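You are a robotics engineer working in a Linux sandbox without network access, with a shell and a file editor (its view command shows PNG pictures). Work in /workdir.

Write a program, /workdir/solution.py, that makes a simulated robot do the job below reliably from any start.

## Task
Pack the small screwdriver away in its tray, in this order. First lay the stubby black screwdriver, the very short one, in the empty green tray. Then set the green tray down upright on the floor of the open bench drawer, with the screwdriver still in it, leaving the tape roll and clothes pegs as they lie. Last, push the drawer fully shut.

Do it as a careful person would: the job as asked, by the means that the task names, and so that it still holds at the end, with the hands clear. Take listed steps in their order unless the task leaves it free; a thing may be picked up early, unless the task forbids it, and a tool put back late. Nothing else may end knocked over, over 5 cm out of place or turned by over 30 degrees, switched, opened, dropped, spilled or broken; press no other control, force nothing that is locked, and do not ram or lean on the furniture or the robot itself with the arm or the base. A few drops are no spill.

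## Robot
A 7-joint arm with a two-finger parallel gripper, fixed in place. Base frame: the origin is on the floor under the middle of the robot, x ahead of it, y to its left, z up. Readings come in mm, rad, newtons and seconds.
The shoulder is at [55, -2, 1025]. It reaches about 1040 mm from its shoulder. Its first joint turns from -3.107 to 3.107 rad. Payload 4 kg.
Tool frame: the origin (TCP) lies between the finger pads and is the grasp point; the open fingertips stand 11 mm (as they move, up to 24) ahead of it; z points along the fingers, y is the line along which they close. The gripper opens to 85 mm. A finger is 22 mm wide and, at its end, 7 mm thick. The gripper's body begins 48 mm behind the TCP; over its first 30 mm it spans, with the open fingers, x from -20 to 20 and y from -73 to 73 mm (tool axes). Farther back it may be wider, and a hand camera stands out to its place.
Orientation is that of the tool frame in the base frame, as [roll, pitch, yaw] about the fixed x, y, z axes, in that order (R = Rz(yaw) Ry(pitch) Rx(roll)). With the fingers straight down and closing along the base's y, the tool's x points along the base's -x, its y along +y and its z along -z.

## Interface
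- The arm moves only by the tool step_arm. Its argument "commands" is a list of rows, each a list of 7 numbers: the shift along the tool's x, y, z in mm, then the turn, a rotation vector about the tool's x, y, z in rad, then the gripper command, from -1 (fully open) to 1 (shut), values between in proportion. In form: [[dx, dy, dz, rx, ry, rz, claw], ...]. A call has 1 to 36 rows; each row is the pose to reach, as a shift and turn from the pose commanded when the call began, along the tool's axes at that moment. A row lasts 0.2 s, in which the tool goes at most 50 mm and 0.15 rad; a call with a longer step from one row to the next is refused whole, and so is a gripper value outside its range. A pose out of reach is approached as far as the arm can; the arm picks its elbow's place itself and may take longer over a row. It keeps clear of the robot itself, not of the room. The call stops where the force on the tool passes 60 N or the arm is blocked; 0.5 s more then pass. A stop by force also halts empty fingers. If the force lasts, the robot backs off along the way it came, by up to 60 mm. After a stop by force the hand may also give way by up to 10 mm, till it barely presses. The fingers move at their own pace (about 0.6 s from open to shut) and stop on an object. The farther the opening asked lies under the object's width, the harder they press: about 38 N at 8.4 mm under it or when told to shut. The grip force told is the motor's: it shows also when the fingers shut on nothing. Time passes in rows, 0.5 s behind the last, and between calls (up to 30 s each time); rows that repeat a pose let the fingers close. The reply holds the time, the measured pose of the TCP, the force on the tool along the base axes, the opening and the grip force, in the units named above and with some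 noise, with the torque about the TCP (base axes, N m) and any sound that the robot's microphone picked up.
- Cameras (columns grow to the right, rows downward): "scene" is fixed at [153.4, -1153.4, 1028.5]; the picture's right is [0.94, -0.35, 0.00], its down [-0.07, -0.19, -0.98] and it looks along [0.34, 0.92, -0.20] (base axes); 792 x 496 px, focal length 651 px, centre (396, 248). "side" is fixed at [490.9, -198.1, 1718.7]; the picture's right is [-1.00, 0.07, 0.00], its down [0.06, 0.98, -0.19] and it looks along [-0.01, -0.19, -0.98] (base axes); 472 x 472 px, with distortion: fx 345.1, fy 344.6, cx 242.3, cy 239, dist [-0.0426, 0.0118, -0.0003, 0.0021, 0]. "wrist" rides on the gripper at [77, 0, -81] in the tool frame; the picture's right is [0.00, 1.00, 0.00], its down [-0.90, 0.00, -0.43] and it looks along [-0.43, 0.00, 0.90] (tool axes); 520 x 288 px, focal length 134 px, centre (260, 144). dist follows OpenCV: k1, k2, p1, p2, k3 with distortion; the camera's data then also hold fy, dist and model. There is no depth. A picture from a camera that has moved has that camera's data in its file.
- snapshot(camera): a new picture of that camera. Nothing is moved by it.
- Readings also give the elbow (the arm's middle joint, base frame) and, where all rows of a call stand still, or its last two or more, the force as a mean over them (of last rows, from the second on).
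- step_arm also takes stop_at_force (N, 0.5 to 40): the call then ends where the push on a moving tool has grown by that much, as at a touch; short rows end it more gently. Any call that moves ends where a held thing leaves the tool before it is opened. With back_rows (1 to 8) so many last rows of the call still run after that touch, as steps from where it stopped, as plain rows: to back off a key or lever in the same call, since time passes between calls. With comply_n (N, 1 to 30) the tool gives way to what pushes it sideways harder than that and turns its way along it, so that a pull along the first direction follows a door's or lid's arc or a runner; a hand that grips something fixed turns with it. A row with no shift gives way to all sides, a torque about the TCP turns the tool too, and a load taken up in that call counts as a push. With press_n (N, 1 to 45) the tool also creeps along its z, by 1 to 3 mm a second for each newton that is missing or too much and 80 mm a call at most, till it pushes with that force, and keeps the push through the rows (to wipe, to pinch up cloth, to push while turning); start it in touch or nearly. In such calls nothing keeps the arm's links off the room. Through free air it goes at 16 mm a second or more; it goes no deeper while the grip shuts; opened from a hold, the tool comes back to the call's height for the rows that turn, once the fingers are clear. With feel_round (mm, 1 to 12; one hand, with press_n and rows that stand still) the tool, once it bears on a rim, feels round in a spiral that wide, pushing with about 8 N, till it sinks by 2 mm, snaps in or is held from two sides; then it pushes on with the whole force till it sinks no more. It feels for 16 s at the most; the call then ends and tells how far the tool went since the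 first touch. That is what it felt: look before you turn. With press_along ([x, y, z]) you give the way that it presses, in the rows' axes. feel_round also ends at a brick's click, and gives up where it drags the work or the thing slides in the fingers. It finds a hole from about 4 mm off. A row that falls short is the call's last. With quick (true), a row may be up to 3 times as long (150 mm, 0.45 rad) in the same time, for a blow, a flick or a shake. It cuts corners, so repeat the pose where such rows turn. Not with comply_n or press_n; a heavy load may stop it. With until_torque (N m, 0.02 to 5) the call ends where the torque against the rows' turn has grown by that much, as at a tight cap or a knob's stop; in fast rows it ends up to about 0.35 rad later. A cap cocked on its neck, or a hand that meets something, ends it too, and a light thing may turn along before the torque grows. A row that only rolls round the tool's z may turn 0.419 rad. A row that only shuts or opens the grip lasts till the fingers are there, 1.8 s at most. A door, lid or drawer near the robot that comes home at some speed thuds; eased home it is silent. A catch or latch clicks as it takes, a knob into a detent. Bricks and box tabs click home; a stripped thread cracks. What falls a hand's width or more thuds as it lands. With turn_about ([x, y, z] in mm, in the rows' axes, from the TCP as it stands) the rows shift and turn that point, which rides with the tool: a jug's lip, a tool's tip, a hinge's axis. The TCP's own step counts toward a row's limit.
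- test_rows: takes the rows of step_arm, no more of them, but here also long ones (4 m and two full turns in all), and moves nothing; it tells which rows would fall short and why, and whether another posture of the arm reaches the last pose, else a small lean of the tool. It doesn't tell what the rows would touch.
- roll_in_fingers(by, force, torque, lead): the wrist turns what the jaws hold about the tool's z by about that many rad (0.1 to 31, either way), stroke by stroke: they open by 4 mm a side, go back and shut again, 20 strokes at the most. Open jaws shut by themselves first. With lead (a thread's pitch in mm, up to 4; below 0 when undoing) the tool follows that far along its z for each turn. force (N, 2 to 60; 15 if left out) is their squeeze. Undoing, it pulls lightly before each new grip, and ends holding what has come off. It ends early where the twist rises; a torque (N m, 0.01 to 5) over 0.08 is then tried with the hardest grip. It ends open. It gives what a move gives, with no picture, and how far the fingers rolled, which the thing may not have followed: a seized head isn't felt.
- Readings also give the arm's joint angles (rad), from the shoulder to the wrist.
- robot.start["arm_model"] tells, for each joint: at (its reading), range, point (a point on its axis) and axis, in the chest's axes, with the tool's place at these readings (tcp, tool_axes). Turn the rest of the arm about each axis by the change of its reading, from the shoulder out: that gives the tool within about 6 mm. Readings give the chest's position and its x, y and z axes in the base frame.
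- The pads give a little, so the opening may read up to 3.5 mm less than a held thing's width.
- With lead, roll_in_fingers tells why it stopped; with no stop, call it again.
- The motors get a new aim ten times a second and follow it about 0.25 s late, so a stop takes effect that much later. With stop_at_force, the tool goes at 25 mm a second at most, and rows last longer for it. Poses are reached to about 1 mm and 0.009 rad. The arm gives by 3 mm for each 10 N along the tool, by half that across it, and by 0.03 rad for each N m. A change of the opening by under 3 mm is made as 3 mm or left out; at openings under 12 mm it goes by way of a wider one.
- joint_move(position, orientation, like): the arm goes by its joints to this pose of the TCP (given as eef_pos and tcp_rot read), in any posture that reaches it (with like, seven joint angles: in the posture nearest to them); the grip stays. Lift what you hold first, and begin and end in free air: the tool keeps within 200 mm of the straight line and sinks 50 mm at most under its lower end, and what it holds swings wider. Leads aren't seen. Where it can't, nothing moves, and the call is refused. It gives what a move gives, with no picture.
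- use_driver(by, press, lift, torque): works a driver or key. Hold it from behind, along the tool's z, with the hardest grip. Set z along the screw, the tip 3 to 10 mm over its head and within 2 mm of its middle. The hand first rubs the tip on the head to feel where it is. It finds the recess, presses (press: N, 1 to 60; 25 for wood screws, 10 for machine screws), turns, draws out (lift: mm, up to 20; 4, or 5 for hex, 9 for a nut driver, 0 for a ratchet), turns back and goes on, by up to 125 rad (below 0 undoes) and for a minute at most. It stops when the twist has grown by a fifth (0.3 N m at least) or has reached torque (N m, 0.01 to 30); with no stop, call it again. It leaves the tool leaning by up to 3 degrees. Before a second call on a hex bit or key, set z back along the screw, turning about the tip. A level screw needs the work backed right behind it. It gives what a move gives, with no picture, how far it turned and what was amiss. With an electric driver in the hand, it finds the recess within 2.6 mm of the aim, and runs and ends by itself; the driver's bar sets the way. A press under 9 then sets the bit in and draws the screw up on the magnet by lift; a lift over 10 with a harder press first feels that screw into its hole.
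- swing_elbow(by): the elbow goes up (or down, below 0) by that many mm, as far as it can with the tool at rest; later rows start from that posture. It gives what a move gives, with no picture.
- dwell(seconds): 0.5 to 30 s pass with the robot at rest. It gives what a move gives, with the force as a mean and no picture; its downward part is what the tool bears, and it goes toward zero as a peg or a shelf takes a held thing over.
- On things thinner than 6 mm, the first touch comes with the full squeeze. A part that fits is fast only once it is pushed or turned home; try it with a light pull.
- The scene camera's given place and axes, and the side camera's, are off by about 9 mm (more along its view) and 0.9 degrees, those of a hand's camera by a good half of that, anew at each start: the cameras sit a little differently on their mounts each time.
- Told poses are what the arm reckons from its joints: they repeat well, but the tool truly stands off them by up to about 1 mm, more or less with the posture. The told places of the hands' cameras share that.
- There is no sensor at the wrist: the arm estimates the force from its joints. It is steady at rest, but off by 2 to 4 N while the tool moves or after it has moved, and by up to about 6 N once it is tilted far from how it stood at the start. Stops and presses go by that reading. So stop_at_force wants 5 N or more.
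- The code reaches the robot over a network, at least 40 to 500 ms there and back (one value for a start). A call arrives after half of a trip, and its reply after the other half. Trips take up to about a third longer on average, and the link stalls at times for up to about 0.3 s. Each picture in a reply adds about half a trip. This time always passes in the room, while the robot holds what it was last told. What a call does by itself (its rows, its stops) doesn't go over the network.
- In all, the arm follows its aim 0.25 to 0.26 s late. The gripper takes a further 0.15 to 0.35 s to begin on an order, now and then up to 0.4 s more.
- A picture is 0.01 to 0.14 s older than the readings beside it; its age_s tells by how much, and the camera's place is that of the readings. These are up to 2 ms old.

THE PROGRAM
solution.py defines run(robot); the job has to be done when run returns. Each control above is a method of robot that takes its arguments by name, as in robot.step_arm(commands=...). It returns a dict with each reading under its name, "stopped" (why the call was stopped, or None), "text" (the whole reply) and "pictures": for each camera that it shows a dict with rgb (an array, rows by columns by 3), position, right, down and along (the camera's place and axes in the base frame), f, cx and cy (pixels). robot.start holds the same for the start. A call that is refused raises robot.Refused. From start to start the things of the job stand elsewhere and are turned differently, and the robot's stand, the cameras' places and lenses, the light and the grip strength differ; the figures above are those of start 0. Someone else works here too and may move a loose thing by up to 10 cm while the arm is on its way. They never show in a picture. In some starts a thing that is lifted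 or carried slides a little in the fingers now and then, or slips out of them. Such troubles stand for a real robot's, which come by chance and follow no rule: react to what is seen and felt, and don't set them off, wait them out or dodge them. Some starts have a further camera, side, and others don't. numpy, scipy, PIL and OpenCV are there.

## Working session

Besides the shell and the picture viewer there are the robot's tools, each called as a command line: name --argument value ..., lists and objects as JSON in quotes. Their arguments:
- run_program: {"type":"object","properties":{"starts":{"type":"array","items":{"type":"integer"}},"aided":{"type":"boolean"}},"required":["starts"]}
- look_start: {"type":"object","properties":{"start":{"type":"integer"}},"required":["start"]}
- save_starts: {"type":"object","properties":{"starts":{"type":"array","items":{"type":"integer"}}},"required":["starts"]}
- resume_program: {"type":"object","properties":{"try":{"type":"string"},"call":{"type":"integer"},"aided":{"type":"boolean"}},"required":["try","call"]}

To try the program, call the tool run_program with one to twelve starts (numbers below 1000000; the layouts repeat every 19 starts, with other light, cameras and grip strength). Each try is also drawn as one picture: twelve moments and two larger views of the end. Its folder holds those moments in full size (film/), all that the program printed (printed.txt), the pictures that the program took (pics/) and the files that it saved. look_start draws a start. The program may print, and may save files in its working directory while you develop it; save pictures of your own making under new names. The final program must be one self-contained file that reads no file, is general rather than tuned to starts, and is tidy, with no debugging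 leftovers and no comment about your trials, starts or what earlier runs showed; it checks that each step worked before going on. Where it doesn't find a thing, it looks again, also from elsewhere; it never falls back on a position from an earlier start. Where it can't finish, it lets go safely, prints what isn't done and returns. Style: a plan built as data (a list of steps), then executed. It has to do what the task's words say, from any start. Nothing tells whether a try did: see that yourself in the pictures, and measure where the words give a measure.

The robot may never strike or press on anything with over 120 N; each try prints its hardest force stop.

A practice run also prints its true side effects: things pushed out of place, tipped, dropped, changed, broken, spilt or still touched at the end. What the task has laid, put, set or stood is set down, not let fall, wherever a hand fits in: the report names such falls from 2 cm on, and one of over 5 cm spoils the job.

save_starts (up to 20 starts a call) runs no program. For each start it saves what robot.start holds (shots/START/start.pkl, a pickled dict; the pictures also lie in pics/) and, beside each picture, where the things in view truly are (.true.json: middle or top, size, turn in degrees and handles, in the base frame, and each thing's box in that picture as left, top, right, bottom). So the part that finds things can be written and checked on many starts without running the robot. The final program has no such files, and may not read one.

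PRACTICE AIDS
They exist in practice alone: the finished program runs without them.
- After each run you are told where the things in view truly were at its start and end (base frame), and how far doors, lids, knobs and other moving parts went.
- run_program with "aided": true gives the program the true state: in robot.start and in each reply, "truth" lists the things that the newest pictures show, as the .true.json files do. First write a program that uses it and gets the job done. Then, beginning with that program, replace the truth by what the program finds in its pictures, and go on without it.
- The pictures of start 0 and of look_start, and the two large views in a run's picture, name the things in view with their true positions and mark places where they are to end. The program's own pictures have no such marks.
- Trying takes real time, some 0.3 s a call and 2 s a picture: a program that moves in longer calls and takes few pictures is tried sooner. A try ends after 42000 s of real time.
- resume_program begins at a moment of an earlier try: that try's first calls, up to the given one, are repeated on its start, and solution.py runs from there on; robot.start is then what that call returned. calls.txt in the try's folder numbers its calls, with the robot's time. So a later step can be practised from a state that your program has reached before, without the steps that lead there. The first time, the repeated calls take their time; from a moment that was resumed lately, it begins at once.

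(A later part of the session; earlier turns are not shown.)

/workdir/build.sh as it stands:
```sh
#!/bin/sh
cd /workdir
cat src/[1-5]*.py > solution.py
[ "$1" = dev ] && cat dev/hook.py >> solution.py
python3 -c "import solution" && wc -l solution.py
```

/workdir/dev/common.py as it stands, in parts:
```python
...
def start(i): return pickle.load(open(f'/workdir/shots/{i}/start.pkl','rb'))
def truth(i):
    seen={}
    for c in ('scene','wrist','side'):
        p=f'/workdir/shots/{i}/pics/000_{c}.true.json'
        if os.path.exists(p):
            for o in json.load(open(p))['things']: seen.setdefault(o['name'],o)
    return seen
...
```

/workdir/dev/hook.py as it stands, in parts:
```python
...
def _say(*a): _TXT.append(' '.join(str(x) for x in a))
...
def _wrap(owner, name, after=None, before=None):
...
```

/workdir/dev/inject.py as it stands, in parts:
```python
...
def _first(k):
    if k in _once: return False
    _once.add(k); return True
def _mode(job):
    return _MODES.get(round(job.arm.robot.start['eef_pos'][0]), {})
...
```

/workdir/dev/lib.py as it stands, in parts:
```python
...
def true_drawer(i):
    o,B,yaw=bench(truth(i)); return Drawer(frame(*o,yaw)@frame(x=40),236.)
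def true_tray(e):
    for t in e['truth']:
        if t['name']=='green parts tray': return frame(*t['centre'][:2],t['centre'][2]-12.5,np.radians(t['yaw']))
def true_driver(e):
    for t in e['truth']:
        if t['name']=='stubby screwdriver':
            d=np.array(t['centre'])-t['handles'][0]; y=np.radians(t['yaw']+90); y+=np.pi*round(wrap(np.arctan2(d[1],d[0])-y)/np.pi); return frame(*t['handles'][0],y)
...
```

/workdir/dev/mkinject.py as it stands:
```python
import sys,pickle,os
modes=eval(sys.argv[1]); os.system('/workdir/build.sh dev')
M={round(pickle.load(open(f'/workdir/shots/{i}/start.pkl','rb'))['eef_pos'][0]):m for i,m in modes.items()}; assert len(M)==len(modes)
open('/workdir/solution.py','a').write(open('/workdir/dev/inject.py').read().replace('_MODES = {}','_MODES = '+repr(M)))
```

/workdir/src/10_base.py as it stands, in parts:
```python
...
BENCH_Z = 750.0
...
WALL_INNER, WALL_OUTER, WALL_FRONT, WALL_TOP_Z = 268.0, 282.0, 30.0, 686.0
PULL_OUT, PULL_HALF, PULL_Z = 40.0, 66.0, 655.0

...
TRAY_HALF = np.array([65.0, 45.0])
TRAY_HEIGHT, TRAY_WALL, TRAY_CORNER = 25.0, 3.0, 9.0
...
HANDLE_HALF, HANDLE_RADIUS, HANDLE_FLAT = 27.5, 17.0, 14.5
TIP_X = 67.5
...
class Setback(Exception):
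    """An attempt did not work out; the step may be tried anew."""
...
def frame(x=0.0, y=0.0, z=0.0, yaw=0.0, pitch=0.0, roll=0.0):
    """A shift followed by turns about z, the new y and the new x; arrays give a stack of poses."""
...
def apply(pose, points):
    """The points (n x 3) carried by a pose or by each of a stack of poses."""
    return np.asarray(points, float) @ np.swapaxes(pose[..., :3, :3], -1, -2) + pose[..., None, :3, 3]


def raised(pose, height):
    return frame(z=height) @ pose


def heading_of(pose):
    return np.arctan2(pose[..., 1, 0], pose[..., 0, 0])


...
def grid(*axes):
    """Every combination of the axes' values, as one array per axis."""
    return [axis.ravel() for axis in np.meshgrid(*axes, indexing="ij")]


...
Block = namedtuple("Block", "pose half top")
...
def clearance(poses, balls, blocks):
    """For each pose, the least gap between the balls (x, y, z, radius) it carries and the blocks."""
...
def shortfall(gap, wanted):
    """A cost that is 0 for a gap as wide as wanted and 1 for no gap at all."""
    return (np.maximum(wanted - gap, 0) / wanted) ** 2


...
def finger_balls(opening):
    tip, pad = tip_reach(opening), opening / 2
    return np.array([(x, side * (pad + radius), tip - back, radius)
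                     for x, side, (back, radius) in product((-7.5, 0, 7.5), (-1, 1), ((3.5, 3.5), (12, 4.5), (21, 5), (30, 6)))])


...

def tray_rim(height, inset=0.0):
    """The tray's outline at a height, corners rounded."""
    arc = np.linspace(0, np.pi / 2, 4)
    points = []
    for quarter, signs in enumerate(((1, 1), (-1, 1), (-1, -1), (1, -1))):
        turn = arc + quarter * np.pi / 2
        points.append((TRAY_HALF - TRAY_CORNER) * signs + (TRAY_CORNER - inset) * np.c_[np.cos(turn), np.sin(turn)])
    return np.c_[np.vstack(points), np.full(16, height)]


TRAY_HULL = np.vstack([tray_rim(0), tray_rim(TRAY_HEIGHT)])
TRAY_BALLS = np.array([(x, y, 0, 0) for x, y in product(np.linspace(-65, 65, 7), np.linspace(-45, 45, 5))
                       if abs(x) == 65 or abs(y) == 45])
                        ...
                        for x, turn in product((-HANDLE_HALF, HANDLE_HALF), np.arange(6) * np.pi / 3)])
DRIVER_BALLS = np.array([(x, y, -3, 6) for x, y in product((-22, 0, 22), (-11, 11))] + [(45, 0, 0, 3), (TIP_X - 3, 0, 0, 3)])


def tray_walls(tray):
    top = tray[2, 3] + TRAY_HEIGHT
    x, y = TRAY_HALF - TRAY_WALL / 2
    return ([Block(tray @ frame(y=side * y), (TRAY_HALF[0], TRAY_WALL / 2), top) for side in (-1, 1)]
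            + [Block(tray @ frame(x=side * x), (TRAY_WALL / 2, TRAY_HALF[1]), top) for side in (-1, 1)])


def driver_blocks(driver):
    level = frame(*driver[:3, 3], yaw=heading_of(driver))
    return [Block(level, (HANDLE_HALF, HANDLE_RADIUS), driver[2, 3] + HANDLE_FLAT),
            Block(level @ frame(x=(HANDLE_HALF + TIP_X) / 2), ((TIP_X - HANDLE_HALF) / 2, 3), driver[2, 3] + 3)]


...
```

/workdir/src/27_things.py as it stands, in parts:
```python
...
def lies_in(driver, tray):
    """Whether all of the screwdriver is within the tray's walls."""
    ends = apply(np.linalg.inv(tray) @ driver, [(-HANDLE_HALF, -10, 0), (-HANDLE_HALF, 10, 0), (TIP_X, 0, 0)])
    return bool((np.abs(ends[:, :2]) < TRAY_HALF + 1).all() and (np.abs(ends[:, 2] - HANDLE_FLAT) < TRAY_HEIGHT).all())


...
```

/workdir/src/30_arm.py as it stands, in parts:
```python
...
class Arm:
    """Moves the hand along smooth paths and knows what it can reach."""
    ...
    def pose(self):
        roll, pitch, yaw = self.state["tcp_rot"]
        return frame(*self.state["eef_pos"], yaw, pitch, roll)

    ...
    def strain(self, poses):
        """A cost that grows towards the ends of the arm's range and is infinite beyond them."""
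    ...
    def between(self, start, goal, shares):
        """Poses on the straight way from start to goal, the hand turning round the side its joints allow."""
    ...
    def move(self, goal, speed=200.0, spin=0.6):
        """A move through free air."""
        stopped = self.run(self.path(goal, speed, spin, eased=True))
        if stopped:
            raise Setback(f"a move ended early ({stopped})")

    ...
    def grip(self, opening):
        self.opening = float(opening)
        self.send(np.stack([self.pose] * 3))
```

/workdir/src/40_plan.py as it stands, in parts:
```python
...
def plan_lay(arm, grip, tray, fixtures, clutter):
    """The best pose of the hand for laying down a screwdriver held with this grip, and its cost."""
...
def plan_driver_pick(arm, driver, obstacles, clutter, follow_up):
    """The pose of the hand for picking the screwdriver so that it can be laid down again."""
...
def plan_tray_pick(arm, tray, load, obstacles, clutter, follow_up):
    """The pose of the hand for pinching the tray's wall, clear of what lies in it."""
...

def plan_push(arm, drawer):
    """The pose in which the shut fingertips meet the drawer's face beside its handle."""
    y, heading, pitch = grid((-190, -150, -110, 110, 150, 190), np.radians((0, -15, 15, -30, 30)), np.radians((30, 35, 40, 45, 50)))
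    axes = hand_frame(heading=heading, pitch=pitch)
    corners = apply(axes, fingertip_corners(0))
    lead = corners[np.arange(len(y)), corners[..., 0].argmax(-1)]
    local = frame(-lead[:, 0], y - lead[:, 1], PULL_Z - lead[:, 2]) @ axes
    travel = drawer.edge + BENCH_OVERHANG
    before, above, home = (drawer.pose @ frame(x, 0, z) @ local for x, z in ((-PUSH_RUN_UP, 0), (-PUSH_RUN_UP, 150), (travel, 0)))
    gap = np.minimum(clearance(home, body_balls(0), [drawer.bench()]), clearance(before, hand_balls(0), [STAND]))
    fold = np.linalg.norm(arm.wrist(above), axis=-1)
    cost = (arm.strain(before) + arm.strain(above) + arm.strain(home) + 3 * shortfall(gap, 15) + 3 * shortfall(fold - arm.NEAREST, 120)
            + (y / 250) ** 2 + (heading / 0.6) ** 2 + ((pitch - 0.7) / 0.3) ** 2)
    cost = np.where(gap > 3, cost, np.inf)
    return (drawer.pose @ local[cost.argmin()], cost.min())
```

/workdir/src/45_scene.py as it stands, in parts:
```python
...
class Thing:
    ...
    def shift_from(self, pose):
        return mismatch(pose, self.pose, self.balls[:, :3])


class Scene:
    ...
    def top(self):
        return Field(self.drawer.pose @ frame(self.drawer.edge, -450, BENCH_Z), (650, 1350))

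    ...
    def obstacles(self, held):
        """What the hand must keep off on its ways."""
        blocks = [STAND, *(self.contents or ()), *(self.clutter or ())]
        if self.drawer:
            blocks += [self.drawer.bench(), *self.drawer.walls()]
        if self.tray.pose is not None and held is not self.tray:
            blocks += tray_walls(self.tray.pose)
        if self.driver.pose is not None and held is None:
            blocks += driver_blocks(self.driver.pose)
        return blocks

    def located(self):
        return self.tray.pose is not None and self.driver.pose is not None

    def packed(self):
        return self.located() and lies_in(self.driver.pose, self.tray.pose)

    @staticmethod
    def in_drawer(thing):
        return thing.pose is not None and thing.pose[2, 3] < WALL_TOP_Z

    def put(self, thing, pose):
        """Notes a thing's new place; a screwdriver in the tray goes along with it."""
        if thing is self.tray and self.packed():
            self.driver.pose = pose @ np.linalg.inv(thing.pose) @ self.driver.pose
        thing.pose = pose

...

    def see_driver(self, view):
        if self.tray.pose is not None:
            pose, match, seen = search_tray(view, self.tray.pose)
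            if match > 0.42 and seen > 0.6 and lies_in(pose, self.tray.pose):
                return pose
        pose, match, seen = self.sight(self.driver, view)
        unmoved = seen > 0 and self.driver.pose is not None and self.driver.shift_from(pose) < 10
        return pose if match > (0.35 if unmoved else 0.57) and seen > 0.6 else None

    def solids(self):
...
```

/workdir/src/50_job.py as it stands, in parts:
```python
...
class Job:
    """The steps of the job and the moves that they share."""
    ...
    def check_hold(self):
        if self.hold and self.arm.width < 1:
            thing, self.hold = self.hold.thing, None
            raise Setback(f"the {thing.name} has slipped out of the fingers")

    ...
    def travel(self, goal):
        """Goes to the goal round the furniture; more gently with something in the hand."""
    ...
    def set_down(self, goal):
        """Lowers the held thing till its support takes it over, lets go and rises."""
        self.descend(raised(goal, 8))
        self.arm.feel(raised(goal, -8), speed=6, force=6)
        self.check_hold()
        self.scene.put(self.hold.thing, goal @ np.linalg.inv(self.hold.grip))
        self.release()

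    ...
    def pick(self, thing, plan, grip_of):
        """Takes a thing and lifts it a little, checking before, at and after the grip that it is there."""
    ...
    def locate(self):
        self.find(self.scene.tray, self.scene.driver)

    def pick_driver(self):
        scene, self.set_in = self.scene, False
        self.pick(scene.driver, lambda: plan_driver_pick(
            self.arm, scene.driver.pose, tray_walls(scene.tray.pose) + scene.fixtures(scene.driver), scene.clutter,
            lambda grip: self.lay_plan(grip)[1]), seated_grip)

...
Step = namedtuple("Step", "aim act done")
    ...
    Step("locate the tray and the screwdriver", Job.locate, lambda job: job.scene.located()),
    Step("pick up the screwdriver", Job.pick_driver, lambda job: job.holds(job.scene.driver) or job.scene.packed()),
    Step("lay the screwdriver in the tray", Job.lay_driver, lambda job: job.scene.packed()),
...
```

```bash
cd /workdir/dev && grep -n "finger_balls(DRIVER_RELEASE)" ../src/40_plan.py; cat > t_adj2.py <<'E'
from lib import *
class R: pass
r=R(); r.start=start(9); arm=Arm(r); D=true_drawer(9)
tray=D.pose@frame(D.edge+130,0,BENCH_Z)
for yaw in (0,10,20,35):
  for g in (0,2,4,7,10,14):
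    P=tray@frame(0,45+17+g+27.5*np.sin(np.radians(yaw)),HANDLE_FLAT,np.radians(yaw))
    goal,c=plan_driver_pick(arm,P,tray_walls(tray),[],lambda grip: plan_lay(arm,grip,tray,[],[])[1])
    if goal is None: print(yaw,g,'none'); continue
    l=np.linalg.inv(P)@goal
    print(yaw,g,round(c,1),np.degrees(Rotation.from_matrix(l[:3,:3]).as_euler('ZYX')),l[:3,3],[round(float(clearance(goal,finger_balls(o),tray_walls(tray))),1) for o in (58,51,44,38,34)])
E
python3 t_adj2.py
```

```text
94:    balls = np.vstack([hand_balls(DRIVER_OPENING), finger_balls(DRIVER_RELEASE)])
0 0 1.9 [  0. -15. 180.] [-3.8  0.  14. ] [9.0, 5.5, 2.0, -1.0, -3.0]
0 2 7.2 [   0.1  -39.  -164.5] [-14.1  -6.3  17.5] [7.9, 4.1, 0.4, -2.7, -4.7]
0 4 8.8 [ 14.7 -32.1 153.7] [-16.8   9.   22.2] [5.4, 2.3, 0.0, -1.1, -0.0]
0 7 8.5 [ 12.2 -27.6 155. ] [-13.9   9.   22.3] [4.6, 2.1, 0.4, 1.3, 2.8]
0 10 7.3 [  7.8 -18.5 156.7] [-8.6  8.9 22. ] [4.3, 2.1, 2.2, 3.9, 5.6]
0 14 6.2 [  5.7 -13.9 157.3] [-6.2  8.7 21.6] [4.8, 4.3, 5.7, 7.8, 9.5]
10 0 8.8 [ 14.7 -32.1 153.7] [-16.8   9.   22.2] [6.0, 2.5, 0.0, -1.6, -1.0]
10 2 8.8 [ 14.7 -32.1 153.7] [-16.8   9.   22.2] [5.1, 2.2, 0.0, -0.3, 0.9]
10 4 8.4 [  7.8 -18.5 156.7] [-8.6  8.9 22. ] [4.3, 1.7, 0.2, 1.5, 3.0]
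10 7 7.1 [  5.7 -13.9 157.3] [-6.2  8.7 21.6] [4.1, 2.1, 2.5, 4.4, 6.0]
10 10 6.3 [  5.7 -13.9 157.3] [-6.2  8.7 21.6] [4.6, 4.0, 5.3, 7.4, 9.0]
10 14 5.4 [  4.5 -14.3 162.4] [-5.4  5.9 19.3] [1.6, 4.1, 7.1, 9.7, 11.5]
20 0 8.3 [  5.7 -13.9 157.3] [-6.2  8.7 21.6] [4.1, 1.5, 0.1, 1.5, 3.1]
20 2 7.5 [  3.8  -9.3 157.7] [-4.   8.5 21.1] [3.9, 1.6, 1.7, 3.5, 5.1]
20 4 6.7 [  3.8  -9.3 157.7] [-4.   8.5 21.1] [4.0, 2.7, 3.5, 5.5, 7.1]
20 7 6.1 [  5.7 -13.9 157.3] [-6.2  8.7 21.6] [5.2, 4.9, 6.4, 8.5, 10.1]
20 10 4.3 [  2.1  -9.8 167.8] [-3.1  3.7 17.4] [0.6, 3.6, 6.1, 8.5, 10.3]
20 14 2.2 [  1.1  -9.9 173.9] [-2.8  1.6 15.6] [2.3, 5.5, 8.7, 11.5, 13.2]
35 0 5.9 [ 12.1  -9.8 167.8] [-3.7  3.1 17.4] [1.4, 3.3, 4.9, 6.8, 8.1]
35 2 4.1 [  2.1  -9.8 167.8] [-3.1  3.7 17.4] [1.0, 3.4, 5.3, 7.5, 9.1]
35 4 3.1 [  1.1  -9.9 173.9] [-2.8  1.6 15.6] [0.5, 3.4, 6.2, 8.6, 9.9]
35 7 1.7 [  1.1  -9.9 173.9] [-2.8  1.6 15.6] [3.5, 6.4, 9.2, 11.4, 12.8]
35 10 0.8 [  1.1  -9.9 173.9] [-2.8  1.6 15.6] [6.5, 9.4, 12.2, 14.3, 15.7]
35 14 0.2 [  0. -15. 180.] [-3.8 -0.  14. ] [7.8, 10.5, 12.9, 14.8, 16.2]
```

```bash
cd /workdir && cp -r src dev/src_v21 && python3 - <<'E'
def sub(p,a,b):
    s=open(p).read(); assert s.count(a)==1,(p,a,s.count(a)); open(p,'w').write(s.replace(a,b))
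sub('src/10_base.py','PULL_OUT, PULL_HALF, PULL_Z = 40.0, 66.0, 655.0','PUSH_Z = 655.0')
sub('src/40_plan.py','PULL_Z - lead','PUSH_Z - lead')
sub('src/10_base.py','''def tray_rim(height, inset=0.0):''','''def tray_rim(height):''')
sub('src/10_base.py','''(TRAY_CORNER - inset) * np.c_''','''TRAY_CORNER * np.c_''')
sub('src/10_base.py','''(45, 0, 0, 3), (TIP_X - 3, 0, 0, 3)])
''','''(45, 0, 0, 3), (TIP_X - 3, 0, 0, 3)])
HANDLE_FLANKS = np.array([(x, side * HANDLE_RADIUS, 0, 0) for x, side in product((-12, 0, 12), (-1, 1))])
''')
sub('src/10_base.py','''def driver_blocks(driver):''','''def gap_to_tray(trays, driver, balls):
    """For each pose of the tray, how far the screwdriver's balls keep outside of it, seen from above."""
    return clearance(np.linalg.inv(trays) @ driver, balls, [Block(np.eye(4), TRAY_HALF, np.inf)])


def driver_blocks(driver):''')
sub('src/40_plan.py','''def plan_push(arm, drawer):''','''def plan_aside(arm, tray, driver, top, clutter):
    """A place on the bench top, near the tray's own, in which it leaves room round the screwdriver."""
    x, y = grid(*[np.arange(-70, 71, 10)] * 2)
    spots = frame(x, y) @ tray
    margin = (apply(np.linalg.inv(top.corner) @ spots, TRAY_HULL)[..., :2] - (0, 60)).min((1, 2))
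    cost = (4 * shortfall(gap_to_tray(spots, driver, DRIVER_BALLS), 45) + 4 * shortfall(margin, 15)
            + 4 * shortfall(clearance(spots, TRAY_BALLS, clutter), 20)
            + np.hypot(x, y) / 200 + np.linalg.norm(spots[:, :3, 3] - arm.shoulder, axis=-1) / 300)
    return spots[cost.argmin()]


def plan_push(arm, drawer):''')
sub('src/45_scene.py','''    @staticmethod
    def in_drawer(thing):''','''    def crowded(self):
        """Whether the screwdriver lies so close beside the tray on the bench that no finger fits between them."""
        if not self.located() or self.in_drawer(self.tray) or self.in_drawer(self.driver):
            return False
        poses = self.tray.pose, self.driver.pose
        return gap_to_tray(*poses, DRIVER_BALLS) > -6 and gap_to_tray(*poses, HANDLE_FLANKS) < 16

    @staticmethod
    def in_drawer(thing):''')
sub('src/50_job.py','''    def pick_driver(self):''','''    def make_room(self):
        """Sets the tray down a little farther from the screwdriver."""
        scene, tray = self.scene, self.scene.tray
        spot = plan_aside(self.arm, tray.pose, scene.driver.pose, scene.top(), scene.clutter)
        self.pick(tray, lambda: plan_tray_pick(
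            self.arm, tray.pose, driver_blocks(scene.driver.pose), [], scene.clutter,
            lambda grip: self.arm.strain(raised(spot @ grip, tray.lift))), plain_grip)
        self.travel(raised(spot @ self.hold.grip, tray.lift))
        self.set_down(spot @ self.hold.grip)
        self.locate()

    def pick_driver(self):''')
sub('src/50_job.py','''    Step("pick up the screwdriver",''','''    Step("make room beside the screwdriver", Job.make_room, lambda job: job.hold is not None or not job.scene.crowded()),
    Step("pick up the screwdriver",''')
sub('src/45_scene.py','''        if self.driver.pose is not None and held is None:
''','''        if self.driver.pose is not None and held is None:
''')
sub('src/30_arm.py','''            raise Setback(f"a move ended early ({stopped})")''','''            raise Setback(f"a move ended early ({stopped.split(';')[0]})")''')
E
grep -n "tray_rim" src/*.py; ./build.sh dev; cd dev; cat > t_drop.py <<'E'
from lib import *
for i in range(38):
    t=truth(i)
    if 'green parts tray' not in t or 'stubby screwdriver' not in t: continue
    e=dict(truth=t.values()); T=true_tray(e); P=true_driver(e)
    l=np.linalg.inv(T)@P
    print(i,l[:2,3].round(),round(np.degrees(heading_of(l))),'gap',round(float(gap_to_tray(T,P,DRIVER_BALLS))),round(float(gap_to_tray(T,P,HANDLE_FLANKS))),end=' | ')
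g=[]
for i in range(1000,1120):
    t=truth(i)
    if 'green parts tray' not in t or 'stubby screwdriver' not in t: continue
    e=dict(truth=t.values()); g.append(float(gap_to_tray(true_tray(e),true_driver(e),HANDLE_FLANKS)))
print(); print(len(g),np.sort(g)[:8])
E
python3 t_drop.py
```

```text
src/10_base.py:138:def tray_rim(height):
src/10_base.py:148:TRAY_HULL = np.vstack([tray_rim(0), tray_rim(TRAY_HEIGHT)])
1353 solution.py
0 [ 359. -113.] -117 gap 280 282 | 1 [219. -40.] -113 gap 130 134 | 2 [163. -42.] -120 gap 73 78 | 3 [221.  65.] -83 gap 140 140 | 4 [-76.  90.] 19 gap 30 30 | 5 [393.  24.] -88 gap 310 311 | 6 [-449.  -43.] 77 gap 363 365 | 7 [214. -41.] -133 gap 111 129 | 8 [  43. -190.] 159 gap 119 125 | 9 [-136.  131.] -39 gap 47 97 | 10 [ 62. 121.] -18 gap 55 56 | 11 [ -1. 310.] -26 gap 233 244 | 12 [-12. 140.] -1 gap 77 77 | 13 [-83. 103.] 43 gap 38 40 | 14 [-197.   92.] 65 gap 123 123 | 15 [-28. 123.] 13 gap 56 58 | 16 [ -47. -153.] 128 gap 58 88 | 17 [-242.   11.] 61 gap 145 157 | 18 [341.  52.] -83 gap 257 258 | 19 [ 359. -113.] -117 gap 280 282 | 20 [219. -40.] -113 gap 130 134 | 21 [163. -42.] -120 gap 73 78 | 22 [221.  65.] -83 gap 140 140 | 23 [-76.  90.] 19 gap 30 30 | 24 [393.  24.] -88 gap 310 311 | 25 [-449.  -43.] 77 gap 363 365 | 26 [214. -41.] -133 gap 111 129 | 27 [  43. -190.] 159 gap 119 125 | 28 [-136.  131.] -39 gap 47 97 | 29 [ 62. 121.] -18 gap 55 56 | 30 [ -1. 310.] -26 gap 233 244 | 31 [-12. 140.] -1 gap 77 77 | 32 [-83. 103.] 43 gap 38 40 | 33 [-198.   93.] 65 gap 124 124 | 34 [-28. 123.] 13 gap 57 59 | 35 [ -47. -153.] 128 gap 58 88 | 36 [-242.   11.] 61 gap 145 157 | 37 [341.  52.] -83 gap 257 258 | 
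120 [29.9 29.9 31.3 31.3 31.3 31.3 40.2 40.2]
```

```bash
cd /workdir && cat >> dev/inject.py <<'E'
def _before_lay(job, thing, plan):
    m = _mode(job)
    if 'at' in m and job.hold and job.hold.thing is job.scene.driver and _first('at'):
        x, y, yaw, h = m['at']; T = job.scene.tray.pose; D = job.scene.drawer
        c = [T @ frame(yaw=f) @ frame(x, s * y, HANDLE_FLAT + h, s * np.radians(yaw)) for f in (0, np.pi) for s in (1, -1)]
        c = [p for p in c if (np.linalg.inv(D.pose) @ p)[0, 3] > D.edge + 30]
        goal = min((p @ job.hold.grip for p in c), key=lambda g: float(job.arm.strain(g)))
        job.arm.move(job.arm.between(job.arm.pose, raised(goal, 45 - h), [1.0])[0], 120, 0.45); job.arm.move(goal, 40)
        o = job.arm.opening; job.arm.grip(job.arm.width + 8); job.arm.move(raised(goal, 45), 100); job.arm.grip(o); _say('INJECT drop at'); job.check_hold()
_wrap(Job, 'hover', before=_before_lay)
E
python3 dev/mkinject.py "{9:dict(at=(0,64,0,28)),10:dict(at=(84,0,90,28)),12:dict(at=(0,50,0,30)),15:dict(at=(0,22,90,28)),16:dict(at=(0,82,-90,28)),3:dict(at=(0,45,90,30)),7:dict(at=(0,50,-90,30))}"
```

```text
1353 solution.py
```

run_program --starts '[9,10,12,15,16,3,7]' --aided true

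```text
start 9: the program ran to its end; ended at 194 s after 86 calls; force stops 0; side effects: none; picture: runs/022_start9/film.png
truly, at the start (base frame, mm): stubby screwdriver middle [150.0, 653.0, 765.0], turned 0.0 degrees; the green parts tray top [166.0, 820.0, 753.0], turned 129.0 degrees; green parts tray middle [166.0, 820.0, 762.0], turned 129.0 degrees; the right bench drawer top [371.0, 490.0, 600.0], turned 0.0 degrees; right bench drawer middle [371.0, 485.0, 623.0], slid to 250.0 (shut 0.0, open 330.0); masking tape middle [200.0, 470.0, 612.0], turned 0.0 degrees; jaw of the blue spare peg middle [352.0, 420.0, 615.0], turned to -0.0 degrees (shut 0.0, open 22.0); jaw of the red spare peg middle [362.0, 470.0, 615.0], turned to -0.0 degrees (shut 0.0, open 22.0); clothes peg middle [347.0, 420.0, 601.0], turned 0.0 degrees; clothes peg middle [358.0, 470.0, 601.0], turned 10.0 degrees; jaw of the yellow spare peg middle [372.0, 521.0, 615.0], turned to -0.0 degrees (shut 0.0, open 22.0); clothes peg middle [368.0, 519.0, 601.0], turned 20.0 degrees
truly, at the end (base frame, mm): stubby screwdriver middle [520.0, 684.0, 619.0], turned -73.0 degrees; green parts tray middle [520.0, 682.0, 612.0], turned 15.0 degrees; right bench drawer middle [371.0, 735.0, 623.0], slid to -0.0 (shut 0.0, open 330.0); jaw of the blue spare peg middle [352.0, 670.0, 615.0], turned to -0.0 degrees (shut 0.0, open 22.0); clothes peg middle [347.0, 670.0, 601.0], turned 0.0 degrees; jaw of the red spare peg middle [362.0, 720.0, 615.0], turned to -0.0 degrees (shut 0.0, open 22.0); clothes peg middle [358.0, 720.0, 601.0], turned 10.0 degrees; jaw of the yellow spare peg middle [372.0, 771.0, 615.0], turned to -0.0 degrees (shut 0.0, open 22.0); masking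 tape middle [200.0, 720.0, 612.0], turned 0.0 degrees; clothes peg middle [368.0, 769.0, 601.0], turned 20.0 degrees
truly, parts that move: right bench drawer slides from 0 (shut) to 330 (open) mm: 250 at the start, -0 to 250 on the way, -0 at the end; jaw of the blue spare peg turns from 0 (shut) to 22 (open) degrees: -0 at the start, -0 to -0 on the way, -0 at the end; jaw of the red spare peg turns from 0 (shut) to 22 (open) degrees: -0 at the start, -0 to -0 on the way, -0 at the end; jaw of the yellow spare peg turns from 0 (shut) to 22 (open) degrees: -0 at the start, -0 to -0 on the way, -0 at the end; driver bit turns from 0 (shut) to 360 (open) degrees: 0 at the start, 0 to 0 on the way, 0 at the end; screw-in key slides from 0 (shut) to 3 (open) mm: -0 at the start, -0 to -0 on the way, -0 at the end; left front armrest thread slides from 0 (shut) to 0 (open) mm: -0 at the start, -0 to -0 on the way, -0 at the end
Could not lay the screwdriver in the tray: the screwdriver has slipped out of the fingers.
Done: the screwdriver is in the tray, the tray is in the drawer and the drawer is shut.

start 10: the program ran to its end; ended at 183 s after 84 calls; force stops 0; side effects: none; picture: runs/022_start10/film.png
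truly, at the start (base frame, mm): stubby screwdriver middle [638.0, 356.0, 765.0], turned -45.0 degrees; the green parts tray top [704.0, 231.0, 753.0], turned 63.0 degrees; green parts tray middle [704.0, 231.0, 762.0], turned 63.0 degrees; the right bench drawer top [680.0, 84.0, 600.0], turned -45.0 degrees; right bench drawer middle [676.0, 80.0, 623.0], slid to 250.0 (shut 0.0, open 330.0)
truly, at the end (base frame, mm): stubby screwdriver middle [925.0, 118.0, 619.0], turned -45.0 degrees; green parts tray middle [925.0, 117.0, 612.0], turned 45.0 degrees; right bench drawer middle [853.0, 257.0, 623.0], slid to -0.0 (shut 0.0, open 330.0); jaw of the blue spare peg middle [793.0, 225.0, 615.0], turned to -0.0 degrees (shut 0.0, open 22.0); jaw of the red spare peg middle [836.0, 254.0, 615.0], turned to -0.0 degrees (shut 0.0, open 22.0); jaw of the yellow spare peg middle [879.0, 282.0, 615.0], turned to -0.0 degrees (shut 0.0, open 22.0); masking tape middle [721.0, 368.0, 612.0], turned -45.0 degrees
truly, parts that move: right bench drawer slides from 0 (shut) to 330 (open) mm: 250 at the start, -0 to 250 on the way, -0 at the end; jaw of the blue spare peg turns from 0 (shut) to 22 (open) degrees: -0 at the start, -0 to -0 on the way, -0 at the end; jaw of the red spare peg turns from 0 (shut) to 22 (open) degrees: -0 at the start, -0 to -0 on the way, -0 at the end; jaw of the yellow spare peg turns from 0 (shut) to 22 (open) degrees: -0 at the start, -0 to -0 on the way, -0 at the end; left bench drawer slides from 0 (shut) to 330 (open) mm: 0 at the start, 0 to 0 on the way, 0 at the end
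Could not lay the screwdriver in the tray: the screwdriver has slipped out of the fingers.
Done: the screwdriver is in the tray, the tray is in the drawer and the drawer is shut.

start 12: the program ran to its end; ended at 172 s after 82 calls; force stops 0; side effects: none; picture: runs/022_start12/film.png
truly, at the start (base frame, mm): stubby screwdriver middle [532.0, 391.0, 765.0], turned -45.0 degrees; the green parts tray top [626.0, 288.0, 753.0], turned 46.0 degrees; green parts tray middle [626.0, 288.0, 762.0], turned 46.0 degrees; the right bench drawer top [574.0, 120.0, 600.0], turned -45.0 degrees; right bench drawer middle [570.0, 116.0, 623.0], slid to 250.0 (shut 0.0, open 330.0); masking tape middle [438.0, 226.0, 612.0], turned -45.0 degrees; jaw of the blue spare peg middle [510.0, 84.0, 615.0], turned to -0.0 degrees (shut 0.0, open 22.0); jaw of the red spare peg middle [553.0, 112.0, 615.0], turned to -0.0 degrees (shut 0.0, open 22.0); clothes peg middle [507.0, 87.0, 601.0], turned -45.0 degrees
truly, at the end (base frame, mm): stubby screwdriver middle [802.0, 173.0, 619.0], turned -46.0 degrees; green parts tray middle [802.0, 172.0, 612.0], turned 44.0 degrees; right bench drawer middle [746.0, 293.0, 623.0], slid to -0.0 (shut 0.0, open 330.0); jaw of the blue spare peg middle [687.0, 261.0, 615.0], turned to -0.0 degrees (shut 0.0, open 22.0); clothes peg middle [684.0, 264.0, 601.0], turned -45.0 degrees; jaw of the red spare peg middle [730.0, 289.0, 615.0], turned to -0.0 degrees (shut 0.0, open 22.0); clothes peg middle [726.0, 292.0, 601.0], turned -35.0 degrees; jaw of the yellow spare peg middle [772.0, 318.0, 615.0], turned to -0.0 degrees (shut 0.0, open 22.0); clothes peg middle [768.0, 320.0, 601.0], turned -25.0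 degrees; masking tape middle [615.0, 403.0, 612.0], turned -45.0 degrees
truly, parts that move: right bench drawer slides from 0 (shut) to 330 (open) mm: 250 at the start, -0 to 250 on the way, -0 at the end; jaw of the blue spare peg turns from 0 (shut) to 22 (open) degrees: -0 at the start, -0 to -0 on the way, -0 at the end; jaw of the red spare peg turns from 0 (shut) to 22 (open) degrees: -0 at the start, -0 to -0 on the way, -0 at the end; jaw of the yellow spare peg turns from 0 (shut) to 22 (open) degrees: -0 at the start, -0 to -0 on the way, -0 at the end
Could not lay the screwdriver in the tray: the screwdriver has slipped out of the fingers.
Done: the screwdriver is in the tray, the tray is in the drawer and the drawer is shut.

start 15: the program ran to its end; ended at 176 s after 72 calls; force stops 0; side effects: none; picture: runs/022_start15/film.png
truly, at the start (base frame, mm): stubby screwdriver middle [603.0, 391.0, 765.0], turned -45.0 degrees; the green parts tray top [677.0, 287.0, 753.0], turned 32.0 degrees; green parts tray middle [677.0, 287.0, 762.0], turned 32.0 degrees; the right bench drawer top [644.0, 120.0, 600.0], turned -45.0 degrees; right bench drawer middle [640.0, 116.0, 623.0], slid to 250.0 (shut 0.0, open 330.0); jaw of the blue spare peg middle [581.0, 84.0, 615.0], turned to -0.0 degrees (shut 0.0, open 22.0); clothes peg middle [578.0, 87.0, 601.0], turned -45.0 degrees; jaw of the red spare peg middle [624.0, 112.0, 615.0], turned to -0.0 degrees (shut 0.0, open 22.0); clothes peg middle [620.0, 115.0, 601.0], turned -35.0 degrees
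truly, at the end (base frame, mm): stubby screwdriver middle [917.0, 133.0, 619.0], turned -45.0 degrees; green parts tray middle [908.0, 137.0, 612.0], turned 44.0 degrees; right bench drawer middle [817.0, 293.0, 623.0], slid to -0.0 (shut 0.0, open 330.0); jaw of the blue spare peg middle [758.0, 261.0, 615.0], turned to -0.0 degrees (shut 0.0, open 22.0); clothes peg middle [755.0, 264.0, 601.0], turned -45.0 degrees; jaw of the red spare peg middle [801.0, 289.0, 615.0], turned to -0.0 degrees (shut 0.0, open 22.0); clothes peg middle [797.0, 292.0, 601.0], turned -35.0 degrees; jaw of the yellow spare peg middle [843.0, 318.0, 615.0], turned to -0.0 degrees (shut 0.0, open 22.0); clothes peg middle [839.0, 320.0, 601.0], turned -25.0 degrees; masking tape middle [686.0, 403.0, 612.0], turned -45.0 degrees
truly, parts that move: right bench drawer slides from 0 (shut) to 330 (open) mm: 250 at the start, -0 to 250 on the way, -0 at the end; jaw of the blue spare peg turns from 0 (shut) to 22 (open) degrees: -0 at the start, -0 to -0 on the way, -0 at the end; jaw of the red spare peg turns from 0 (shut) to 22 (open) degrees: -0 at the start, -0 to -0 on the way, -0 at the end; jaw of the yellow spare peg turns from 0 (shut) to 22 (open) degrees: -0 at the start, -0 to -0 on the way, -0 at the end; left bench drawer slides from 0 (shut) to 330 (open) mm: 0 at the start, 0 to 0 on the way, 0 at the end
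Could not lay the screwdriver in the tray: the screwdriver has slipped out of the fingers.
Done: the screwdriver is in the tray, the tray is in the drawer and the drawer is shut.

start 16: the program ran to its end; ended at 205 s after 97 calls; force stops 0; side effects: none; picture: runs/022_start16/film.png
truly, at the start (base frame, mm): stubby screwdriver middle [702.0, -100.0, 765.0], turned -90.0 degrees; the green parts tray top [774.0, -231.0, 753.0], turned -128.0 degrees; green parts tray middle [774.0, -231.0, 762.0], turned -128.0 degrees; the right bench drawer top [540.0, -321.0, 600.0], turned -90.0 degrees; right bench drawer middle [534.0, -321.0, 623.0], slid to 250.0 (shut 0.0, open 330.0)
truly, at the end (base frame, mm): stubby screwdriver middle [740.0, -479.0, 619.0], turned 35.0 degrees; green parts tray middle [738.0, -477.0, 612.0], turned 120.0 degrees; right bench drawer middle [784.0, -321.0, 623.0], slid to -0.0 (shut 0.0, open 330.0); jaw of the blue spare peg middle [720.0, -302.0, 615.0], turned to -0.0 degrees (shut 0.0, open 22.0); clothes peg middle [720.0, -298.0, 601.0], turned -90.0 degrees; jaw of the red spare peg middle [770.0, -312.0, 615.0], turned to -0.0 degrees (shut 0.0, open 22.0); clothes peg middle [770.0, -308.0, 601.0], turned -80.0 degrees; jaw of the yellow spare peg middle [821.0, -322.0, 615.0], turned to -0.0 degrees (shut 0.0, open 22.0); clothes peg middle [819.0, -318.0, 601.0], turned -70.0 degrees; masking tape middle [770.0, -150.0, 612.0], turned -90.0 degrees
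truly, parts that move: right bench drawer slides from 0 (shut) to 330 (open) mm: 250 at the start, -0 to 250 on the way, -0 at the end; jaw of the blue spare peg turns from 0 (shut) to 22 (open) degrees: -0 at the start, -0 to -0 on the way, -0 at the end; jaw of the red spare peg turns from 0 (shut) to 22 (open) degrees: -0 at the start, -0 to -0 on the way, -0 at the end; jaw of the yellow spare peg turns from 0 (shut) to 22 (open) degrees: -0 at the start, -0 to -0 on the way, -0 at the end; left bench drawer slides from 0 (shut) to 330 (open) mm: 0 at the start, 0 to 0 on the way, 0 at the end; driver bit turns from 0 (shut) to 360 (open) degrees: 0 at the start, 0 to 0 on the way, 0 at the end; left front armrest thread slides from 0 (shut) to 0 (open) mm: -0 at the start, -0 to -0 on the way, -0 at the end
Could not pick up the screwdriver: a move ended early (stopped in row 6: the held thing left the tool).
Could not pick up the screwdriver: a move ended early (stopped in row 6: the held thing left the tool).
Could not lay the screwdriver in the tray: the screwdriver has slipped out of the fingers.
Done: the screwdriver is in the tray, the tray is in the drawer and the drawer is shut.

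start 3: the program ran to its end; ended at 186 s after 70 calls; force stops 0; side effects: none; picture: runs/022_start3/film.png
truly, at the start (base frame, mm): stubby screwdriver middle [674.0, 391.0, 765.0], turned -45.0 degrees; the green parts tray top [846.0, 242.0, 753.0], turned 128.0 degrees; green parts tray middle [846.0, 242.0, 762.0], turned 128.0 degrees; the right bench drawer top [715.0, 119.0, 600.0], turned -45.0 degrees; right bench drawer middle [711.0, 115.0, 623.0], slid to 250.0 (shut 0.0, open 330.0); masking tape middle [580.0, 226.0, 612.0], turned -45.0 degrees; jaw of the blue spare peg middle [652.0, 83.0, 615.0], turned to -0.0 degrees (shut 0.0, open 22.0); clothes peg middle [649.0, 87.0, 601.0], turned -45.0 degrees; jaw of the red spare peg middle [695.0, 112.0, 615.0], turned to -0.0 degrees (shut 0.0, open 22.0)
truly, at the end (base frame, mm): stubby screwdriver middle [967.0, 150.0, 619.0], turned 107.0 degrees; green parts tray middle [966.0, 151.0, 612.0], turned 15.0 degrees; right bench drawer middle [888.0, 292.0, 623.0], slid to -0.0 (shut 0.0, open 330.0); jaw of the blue spare peg middle [829.0, 260.0, 615.0], turned to -0.0 degrees (shut 0.0, open 22.0); clothes peg middle [826.0, 263.0, 601.0], turned -45.0 degrees; jaw of the red spare peg middle [871.0, 289.0, 615.0], turned to -0.0 degrees (shut 0.0, open 22.0); clothes peg middle [868.0, 291.0, 601.0], turned -35.0 degrees; jaw of the yellow spare peg middle [914.0, 317.0, 615.0], turned to -0.0 degrees (shut 0.0, open 22.0); masking tape middle [757.0, 403.0, 612.0], turned -45.0 degrees; left front armrest thread middle [972.0, 477.0, 790.0], slid to -0.0 (shut 0.0, open 0.0)
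truly, parts that move: right bench drawer slides from 0 (shut) to 330 (open) mm: 250 at the start, -0 to 250 on the way, -0 at the end; jaw of the blue spare peg turns from 0 (shut) to 22 (open) degrees: -0 at the start, -0 to -0 on the way, -0 at the end; jaw of the red spare peg turns from 0 (shut) to 22 (open) degrees: -0 at the start, -0 to -0 on the way, -0 at the end; jaw of the yellow spare peg turns from 0 (shut) to 22 (open) degrees: -0 at the start, -0 to -0 on the way, -0 at the end; left front armrest thread slides from 0 (shut) to 0 (open) mm: -0 at the start, -0 to -0 on the way, -0 at the end; driver bit turns from 0 (shut) to 360 (open) degrees: 0 at the start, 0 to 0 on the way, 0 at the end; left bench drawer slides from 0 (shut) to 330 (open) mm: 0 at the start, 0 to 0 on the way, 0 at the end
Could not lay the screwdriver in the tray: row 1 steps farther than a row can; nothing moved.
Done: the screwdriver is in the tray, the tray is in the drawer and the drawer is shut.

start 7: the program ran to its end; ended at 177 s after 69 calls; force stops 0; side effects: none; picture: runs/022_start7/film.png
truly, at the start (base frame, mm): stubby screwdriver middle [150.0, 653.0, 765.0], turned 0.0 degrees; the green parts tray top [335.0, 748.0, 753.0], turned -137.0 degrees; green parts tray middle [335.0, 748.0, 762.0], turned -137.0 degrees; the right bench drawer top [371.0, 490.0, 600.0], turned 0.0 degrees; right bench drawer middle [371.0, 485.0, 623.0], slid to 250.0 (shut 0.0, open 330.0); masking tape middle [200.0, 470.0, 612.0], turned 0.0 degrees
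truly, at the end (base frame, mm): stubby screwdriver middle [530.0, 689.0, 619.0], turned -59.0 degrees; green parts tray middle [529.0, 689.0, 612.0], turned -150.0 degrees; right bench drawer middle [371.0, 735.0, 623.0], slid to -0.0 (shut 0.0, open 330.0); jaw of the blue spare peg middle [352.0, 670.0, 615.0], turned to -0.0 degrees (shut 0.0, open 22.0); clothes peg middle [347.0, 670.0, 601.0], turned 0.0 degrees; jaw of the red spare peg middle [362.0, 720.0, 615.0], turned to -0.0 degrees (shut 0.0, open 22.0); clothes peg middle [358.0, 720.0, 601.0], turned 10.0 degrees; jaw of the yellow spare peg middle [372.0, 771.0, 615.0], turned to -0.0 degrees (shut 0.0, open 22.0); clothes peg middle [368.0, 769.0, 601.0], turned 20.0 degrees; masking tape middle [200.0, 720.0, 612.0], turned 0.0 degrees
truly, parts that move: right bench drawer slides from 0 (shut) to 330 (open) mm: 250 at the start, -0 to 250 on the way, -0 at the end; jaw of the blue spare peg turns from 0 (shut) to 22 (open) degrees: -0 at the start, -0 to -0 on the way, -0 at the end; jaw of the red spare peg turns from 0 (shut) to 22 (open) degrees: -0 at the start, -0 to -0 on the way, -0 at the end; jaw of the yellow spare peg turns from 0 (shut) to 22 (open) degrees: -0 at the start, -0 to -0 on the way, -0 at the end; left front armrest thread slides from 0 (shut) to 0 (open) mm: -0 at the start, -0 to -0 on the way, -0 at the end
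Could not lay the screwdriver in the tray: row 1 steps farther than a row can; nothing moved.
Done: the screwdriver is in the tray, the tray is in the drawer and the drawer is shut.
```

```bash
cd /workdir && for s in 3 7; do echo "== $s"; grep -B5 -A3 SETBACK runs/022_start$s/log.txt | cut -c1-230; done; for s in 9 10 12 15 16; do echo "== $s"; grep -A400 "INJECT" runs/022_start$s/log.txt | grep "STEP\|SETB\|plan_\|sight screw\|in tray" | cut -c1-110 | head -14; done
```

```text
== 3
   sight screwdriver [681.6 458.3 764.5  47.4] 0.73 1.00
     t32.2 n3 at [676.1 449.4 780.8] err [-0.2  0.   0.7] F [0.2, 0.1, 1.6] w 34.0 q [ 0.5  1.1 -0.2  1.2 -0.1  0.5  0.4]   
     t34.1 n6 at [677.2 449.7 822.6] err [ 0.7 -0.  -0.3] F [0.3, -0.7, -0.6] w 34.0 q [ 0.5  1.  -0.2  1.1 -0.1  0.5  0.4]   
STEP lay the screwdriver in the tray cpu 6.4
     t41.2 n31 at [753.8 321.5 824.5] err [-6.3  8.2 -0.1] F [-0.4, 1.8, 0.3] w 34.0 q [ 0.7  1.5  0.9  0.  -0.4  1.6 -1.6]   
SETBACK Refused('row 1 steps farther than a row can; nothing moved')
  > regroup
  > let_go
     t48.4 n31 at [676.3 450.2 823.4] err [-0.2  0.5  0.5] F [-1.0, -0.2, 1.2] w 33.5 q [ 0.5  1.  -0.2  1.1 -0.2  0.5  0.4]   
== 7
   sight screwdriver [151.8 632.1 764.5  89.3] 0.74 1.00
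     t26.4 n3 at [151.4 626.5 779.1] err [-0.2  0.3  0. ] F [0.6, 0.2, 0.6] w 34.0 q [ 1.4  0.8  0.1  1.7 -0.5  0.3  0.7]   
     t28.4 n6 at [152.  625.5 820.8] err [ 0.3 -0.5 -0.1] F [-0.3, -0.5, -1.9] w 34.0 q [ 1.5  0.8  0.2  1.6 -0.5  0.4  0.6]   
STEP lay the screwdriver in the tray cpu 5.2
     t34.8 n30 at [247.  732.5 822.4] err [-28.5 -32.4  -1. ] F [-0.6, -0.5, -0.6] w 34.0 q [ 1.5  1.4  1.1  0.  -0.6  1.6 -1.4]   
SETBACK Refused('row 1 steps farther than a row can; nothing moved')
  > regroup
  > let_go
     t41.2 n26 at [152.1 625.8 821.4] err [ 0.4 -0.2  0.5] F [0.9, 0.0, -1.1] w 34.0 q [ 1.5  0.8  0.2  1.6 -0.6  0.4  0.7]   
== 9
SETBACK Setback('the screwdriver has slipped out of the fingers')
   in tray [205.2 813.2 767.5 130.5] 0.23 1.00 True
   sight screwdriver [101.5 786.9 764.5 140.7] 0.65 1.00
STEP make room beside the screwdriver cpu 6.8
   plan_tray_pick [198.  766.8 782.2  40.3] 1.01
   in tray [241.5 833.7 767.5 131.3] 0.22 1.00 True
   sight screwdriver [102.1 785.9 764.5 141.6] 0.79 1.00
STEP pick up the screwdriver cpu 8.8
   plan_driver_pick [108.5 778.6 780.9 145.1] 2.38
   in tray [198.  880.9 767.5 -49.5] 0.20 0.60 True
   sight screwdriver [ 78.8 866.5 764.5 133.9] 0.55 1.00
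   in tray [238.7 833.5 767.5 133.6] 0.23 1.00 True
   sight screwdriver [ 75.6 870.4 764.5 133.9] 0.64 1.00
   plan_driver_pick [ 83.3 857.  782.  143.8] 4.22
== 10
SETBACK Setback('the screwdriver has slipped out of the fingers')
   in tray [712.3 188.  767.5  61.2] 0.23 1.00 True
   sight screwdriver [750.7 306.8 764.5 -22.9] 0.87 1.00
STEP make room beside the screwdriver cpu 9.1
   plan_tray_pick [663.4 249.9 782.3  61.9] 0.03
   in tray [781.8 139.5 767.5  61. ] 0.24 1.00 True
   sight screwdriver [750.8 308.7 764.5 -22.7] 0.87 1.00
STEP pick up the screwdriver cpu 11.6
   plan_driver_pick [744.6 311.3 778.9 -22.7] 0.29
   in tray [ 811.6  197.1  767.5 -119. ] 0.30 1.00 True
   sight screwdriver [749.7 307.6 764.5 -23. ] 0.90 1.00
   in tray [ 810.8  196.5  767.5 -120.3] 0.32 1.00 True
   sight screwdriver [749.4 307.8 764.5 -23.2] 0.90 1.00
STEP lay the screwdriver in the tray cpu 14.8
== 12
SETBACK Setback('the screwdriver has slipped out of the fingers')
   in tray [624.4 243.4 767.5  47.1] 0.22 1.00 True
   sight screwdriver [581.7 336.5 764.5  42.6] 0.70 1.00
STEP make room beside the screwdriver cpu 7.4
   plan_tray_pick [656.  254.3 781.8  46.2] 0.00
   in tray [642.  204.1 767.5  46.2] 0.20 1.00 True
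   sight screwdriver [581.1 336.2 764.5  42.3] 0.87 1.00
STEP pick up the screwdriver cpu 10.1
   plan_driver_pick [579.3 334.6 778.   42.3] 0.00
   in tray [ 686.6  251.6  767.5 -136.1] 0.28 1.00 True
   sight screwdriver [579.3 337.2 764.5  41. ] 0.81 1.00
   in tray [ 684.5  253.4  767.5 -136.1] 0.29 1.00 True
   sight screwdriver [579.6 337.9 764.5  41.1] 0.73 1.00
STEP lay the screwdriver in the tray cpu 13.2
== 15
SETBACK Setback('the screwdriver has slipped out of the fingers')
   in tray [693.1 287.5 767.5 -32.1] 0.60 1.00 False
   sight screwdriver [700.  283.9 764.5 -32. ] 0.48 1.00
   in tray [698.8 286.4 767.5 157.2] 0.33 1.00 True
   sight screwdriver [707.3 278.1 764.5 -32.6] 0.49 1.00
   in tray [694.4 285.9 767.5 -32.9] 0.78 1.00 False
   sight screwdriver [695.3 286.3 764.5 -33. ] 0.69 1.00
STEP pick up the screwdriver cpu 10.3
   plan_driver_pick [691.  289.1 778.8 -33. ] 0.14
   in tray [688.9 287.7 767.5 -34.8] 0.78 1.00 False
   sight screwdriver [688.7 287.6 764.5 -34.8] 0.71 1.00
   in tray [688.3 288.3 767.5 -33.9] 0.61 1.00 False
   sight screwdriver [687.2 287.5 764.5 -32.6] 0.55 1.00
STEP lay the screwdriver in the tray cpu 13.8
== 16
SETBACK Setback('the screwdriver has slipped out of the fingers')
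   in tray [ 801.8 -198.1  767.5   52.9] 0.18 1.00 True
   sight screwdriver [ 731.6 -113.1  764.5  -30.4] 0.56 0.78
   in tray [ 723.8 -133.8  767.5  -28.2] 0.34 1.00 False
   sight screwdriver [ 736.5 -117.1  764.5  -28.9] 0.64 1.00
STEP pick up the screwdriver cpu 19.9
   plan_driver_pick [ 731.9 -114.6  778.8  -28.9] 0.37
   in tray [ 802.8 -197.6  767.5   52.4] 0.20 1.00 True
   sight screwdriver [ 730.  -114.   764.5  -34.3] 0.58 1.00
   in tray [ 787.5 -130.2  767.5  149.4] 0.31 1.00 False
   sight screwdriver [ 729.8 -113.4  764.5  -32.8] 0.50 1.00
STEP lay the screwdriver in the tray cpu 22.9
   in tray [ 790.4 -168.3  767.5   57.6] 0.86 1.00 True
STEP pick up the tray cpu 24.3
```

```bash
cd /workdir && grep -H "in tray.*False" runs/0[012]*_start*/log.txt | awk '{n=NF; if ($(n-1)>0.6) print $(n-2), $(n-1), $1}' | sort -rn | head -24; echo; grep -H "in tray.*False" runs/0[012]*_start*/log.txt | wc -l
```

```text
0.78 1.00 runs/022_start15/log.txt:
0.78 1.00 runs/022_start15/log.txt:
0.61 1.00 runs/022_start15/log.txt:
0.60 1.00 runs/022_start15/log.txt:
0.34 1.00 runs/022_start16/log.txt:
0.31 1.00 runs/022_start16/log.txt:
0.29 1.00 runs/016_start1054/log.txt:
0.29 0.65 runs/007_start43/log.txt:
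0.25 1.00 runs/021_start28/log.txt:
0.25 1.00 runs/015_start1053/log.txt:
0.25 0.72 runs/022_start3/log.txt:
0.24 1.00 runs/020_start1031/log.txt:
0.24 1.00 runs/007_start47/log.txt:
0.24 0.74 runs/015_start14/log.txt:
0.24 0.70 runs/022_start3/log.txt:
0.23 1.00 runs/022_start9/log.txt:
0.22 1.00 runs/015_start1025/log.txt:
0.22 0.68 runs/022_start16/log.txt:
0.21 1.00 runs/016_start1055/log.txt:
0.21 1.00 runs/009_start48/log.txt:
0.20 1.00 runs/022_start12/log.txt:
0.20 1.00 runs/021_start24/log.txt:
0.20 1.00 runs/020_start1102/log.txt:
0.20 1.00 runs/007_start43/log.txt:

45
```

```bash
cd /workdir && python3 - <<'E'
def sub(p,a,b):
    s=open(p).read(); assert s.count(a)==1,(p,a,s.count(a)); open(p,'w').write(s.replace(a,b))
sub('src/45_scene.py','''            if match > 0.42 and seen > 0.6 and lies_in(pose, self.tray.pose):''','''            if seen > 0.6 and match > (0.42 if lies_in(pose, self.tray.pose) else 0.55):''')
sub('src/45_scene.py','''        unmoved = seen > 0 and self.driver.pose is not None and self.driver.shift_from(pose) < 10
        return pose if match > (0.35 if unmoved else 0.57) and seen > 0.6 else None
''','''        if seen < 0.6:
            return None
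        unmoved = self.driver.pose is not None and self.driver.shift_from(pose) < 10
        return pose if match > (0.35 if unmoved else 0.57) else None
''')
sub('src/45_scene.py','''    def see_driver(self, view):
''','''    def see_driver(self, view):
        """Looks in the tray first; a sighting where the screwdriver is expected needs to be less clear."""
''')
E
python3 dev/mkinject.py "{10:dict(at=(0,45,90,30)),12:dict(at=(0,50,-90,30)),15:dict(at=(0,42,0,30)),29:dict(at=(60,0,0,30)),31:dict(at=(-66,0,0,30)),34:dict(at=(30,30,-45,30))}"
```

```text
1356 solution.py
```

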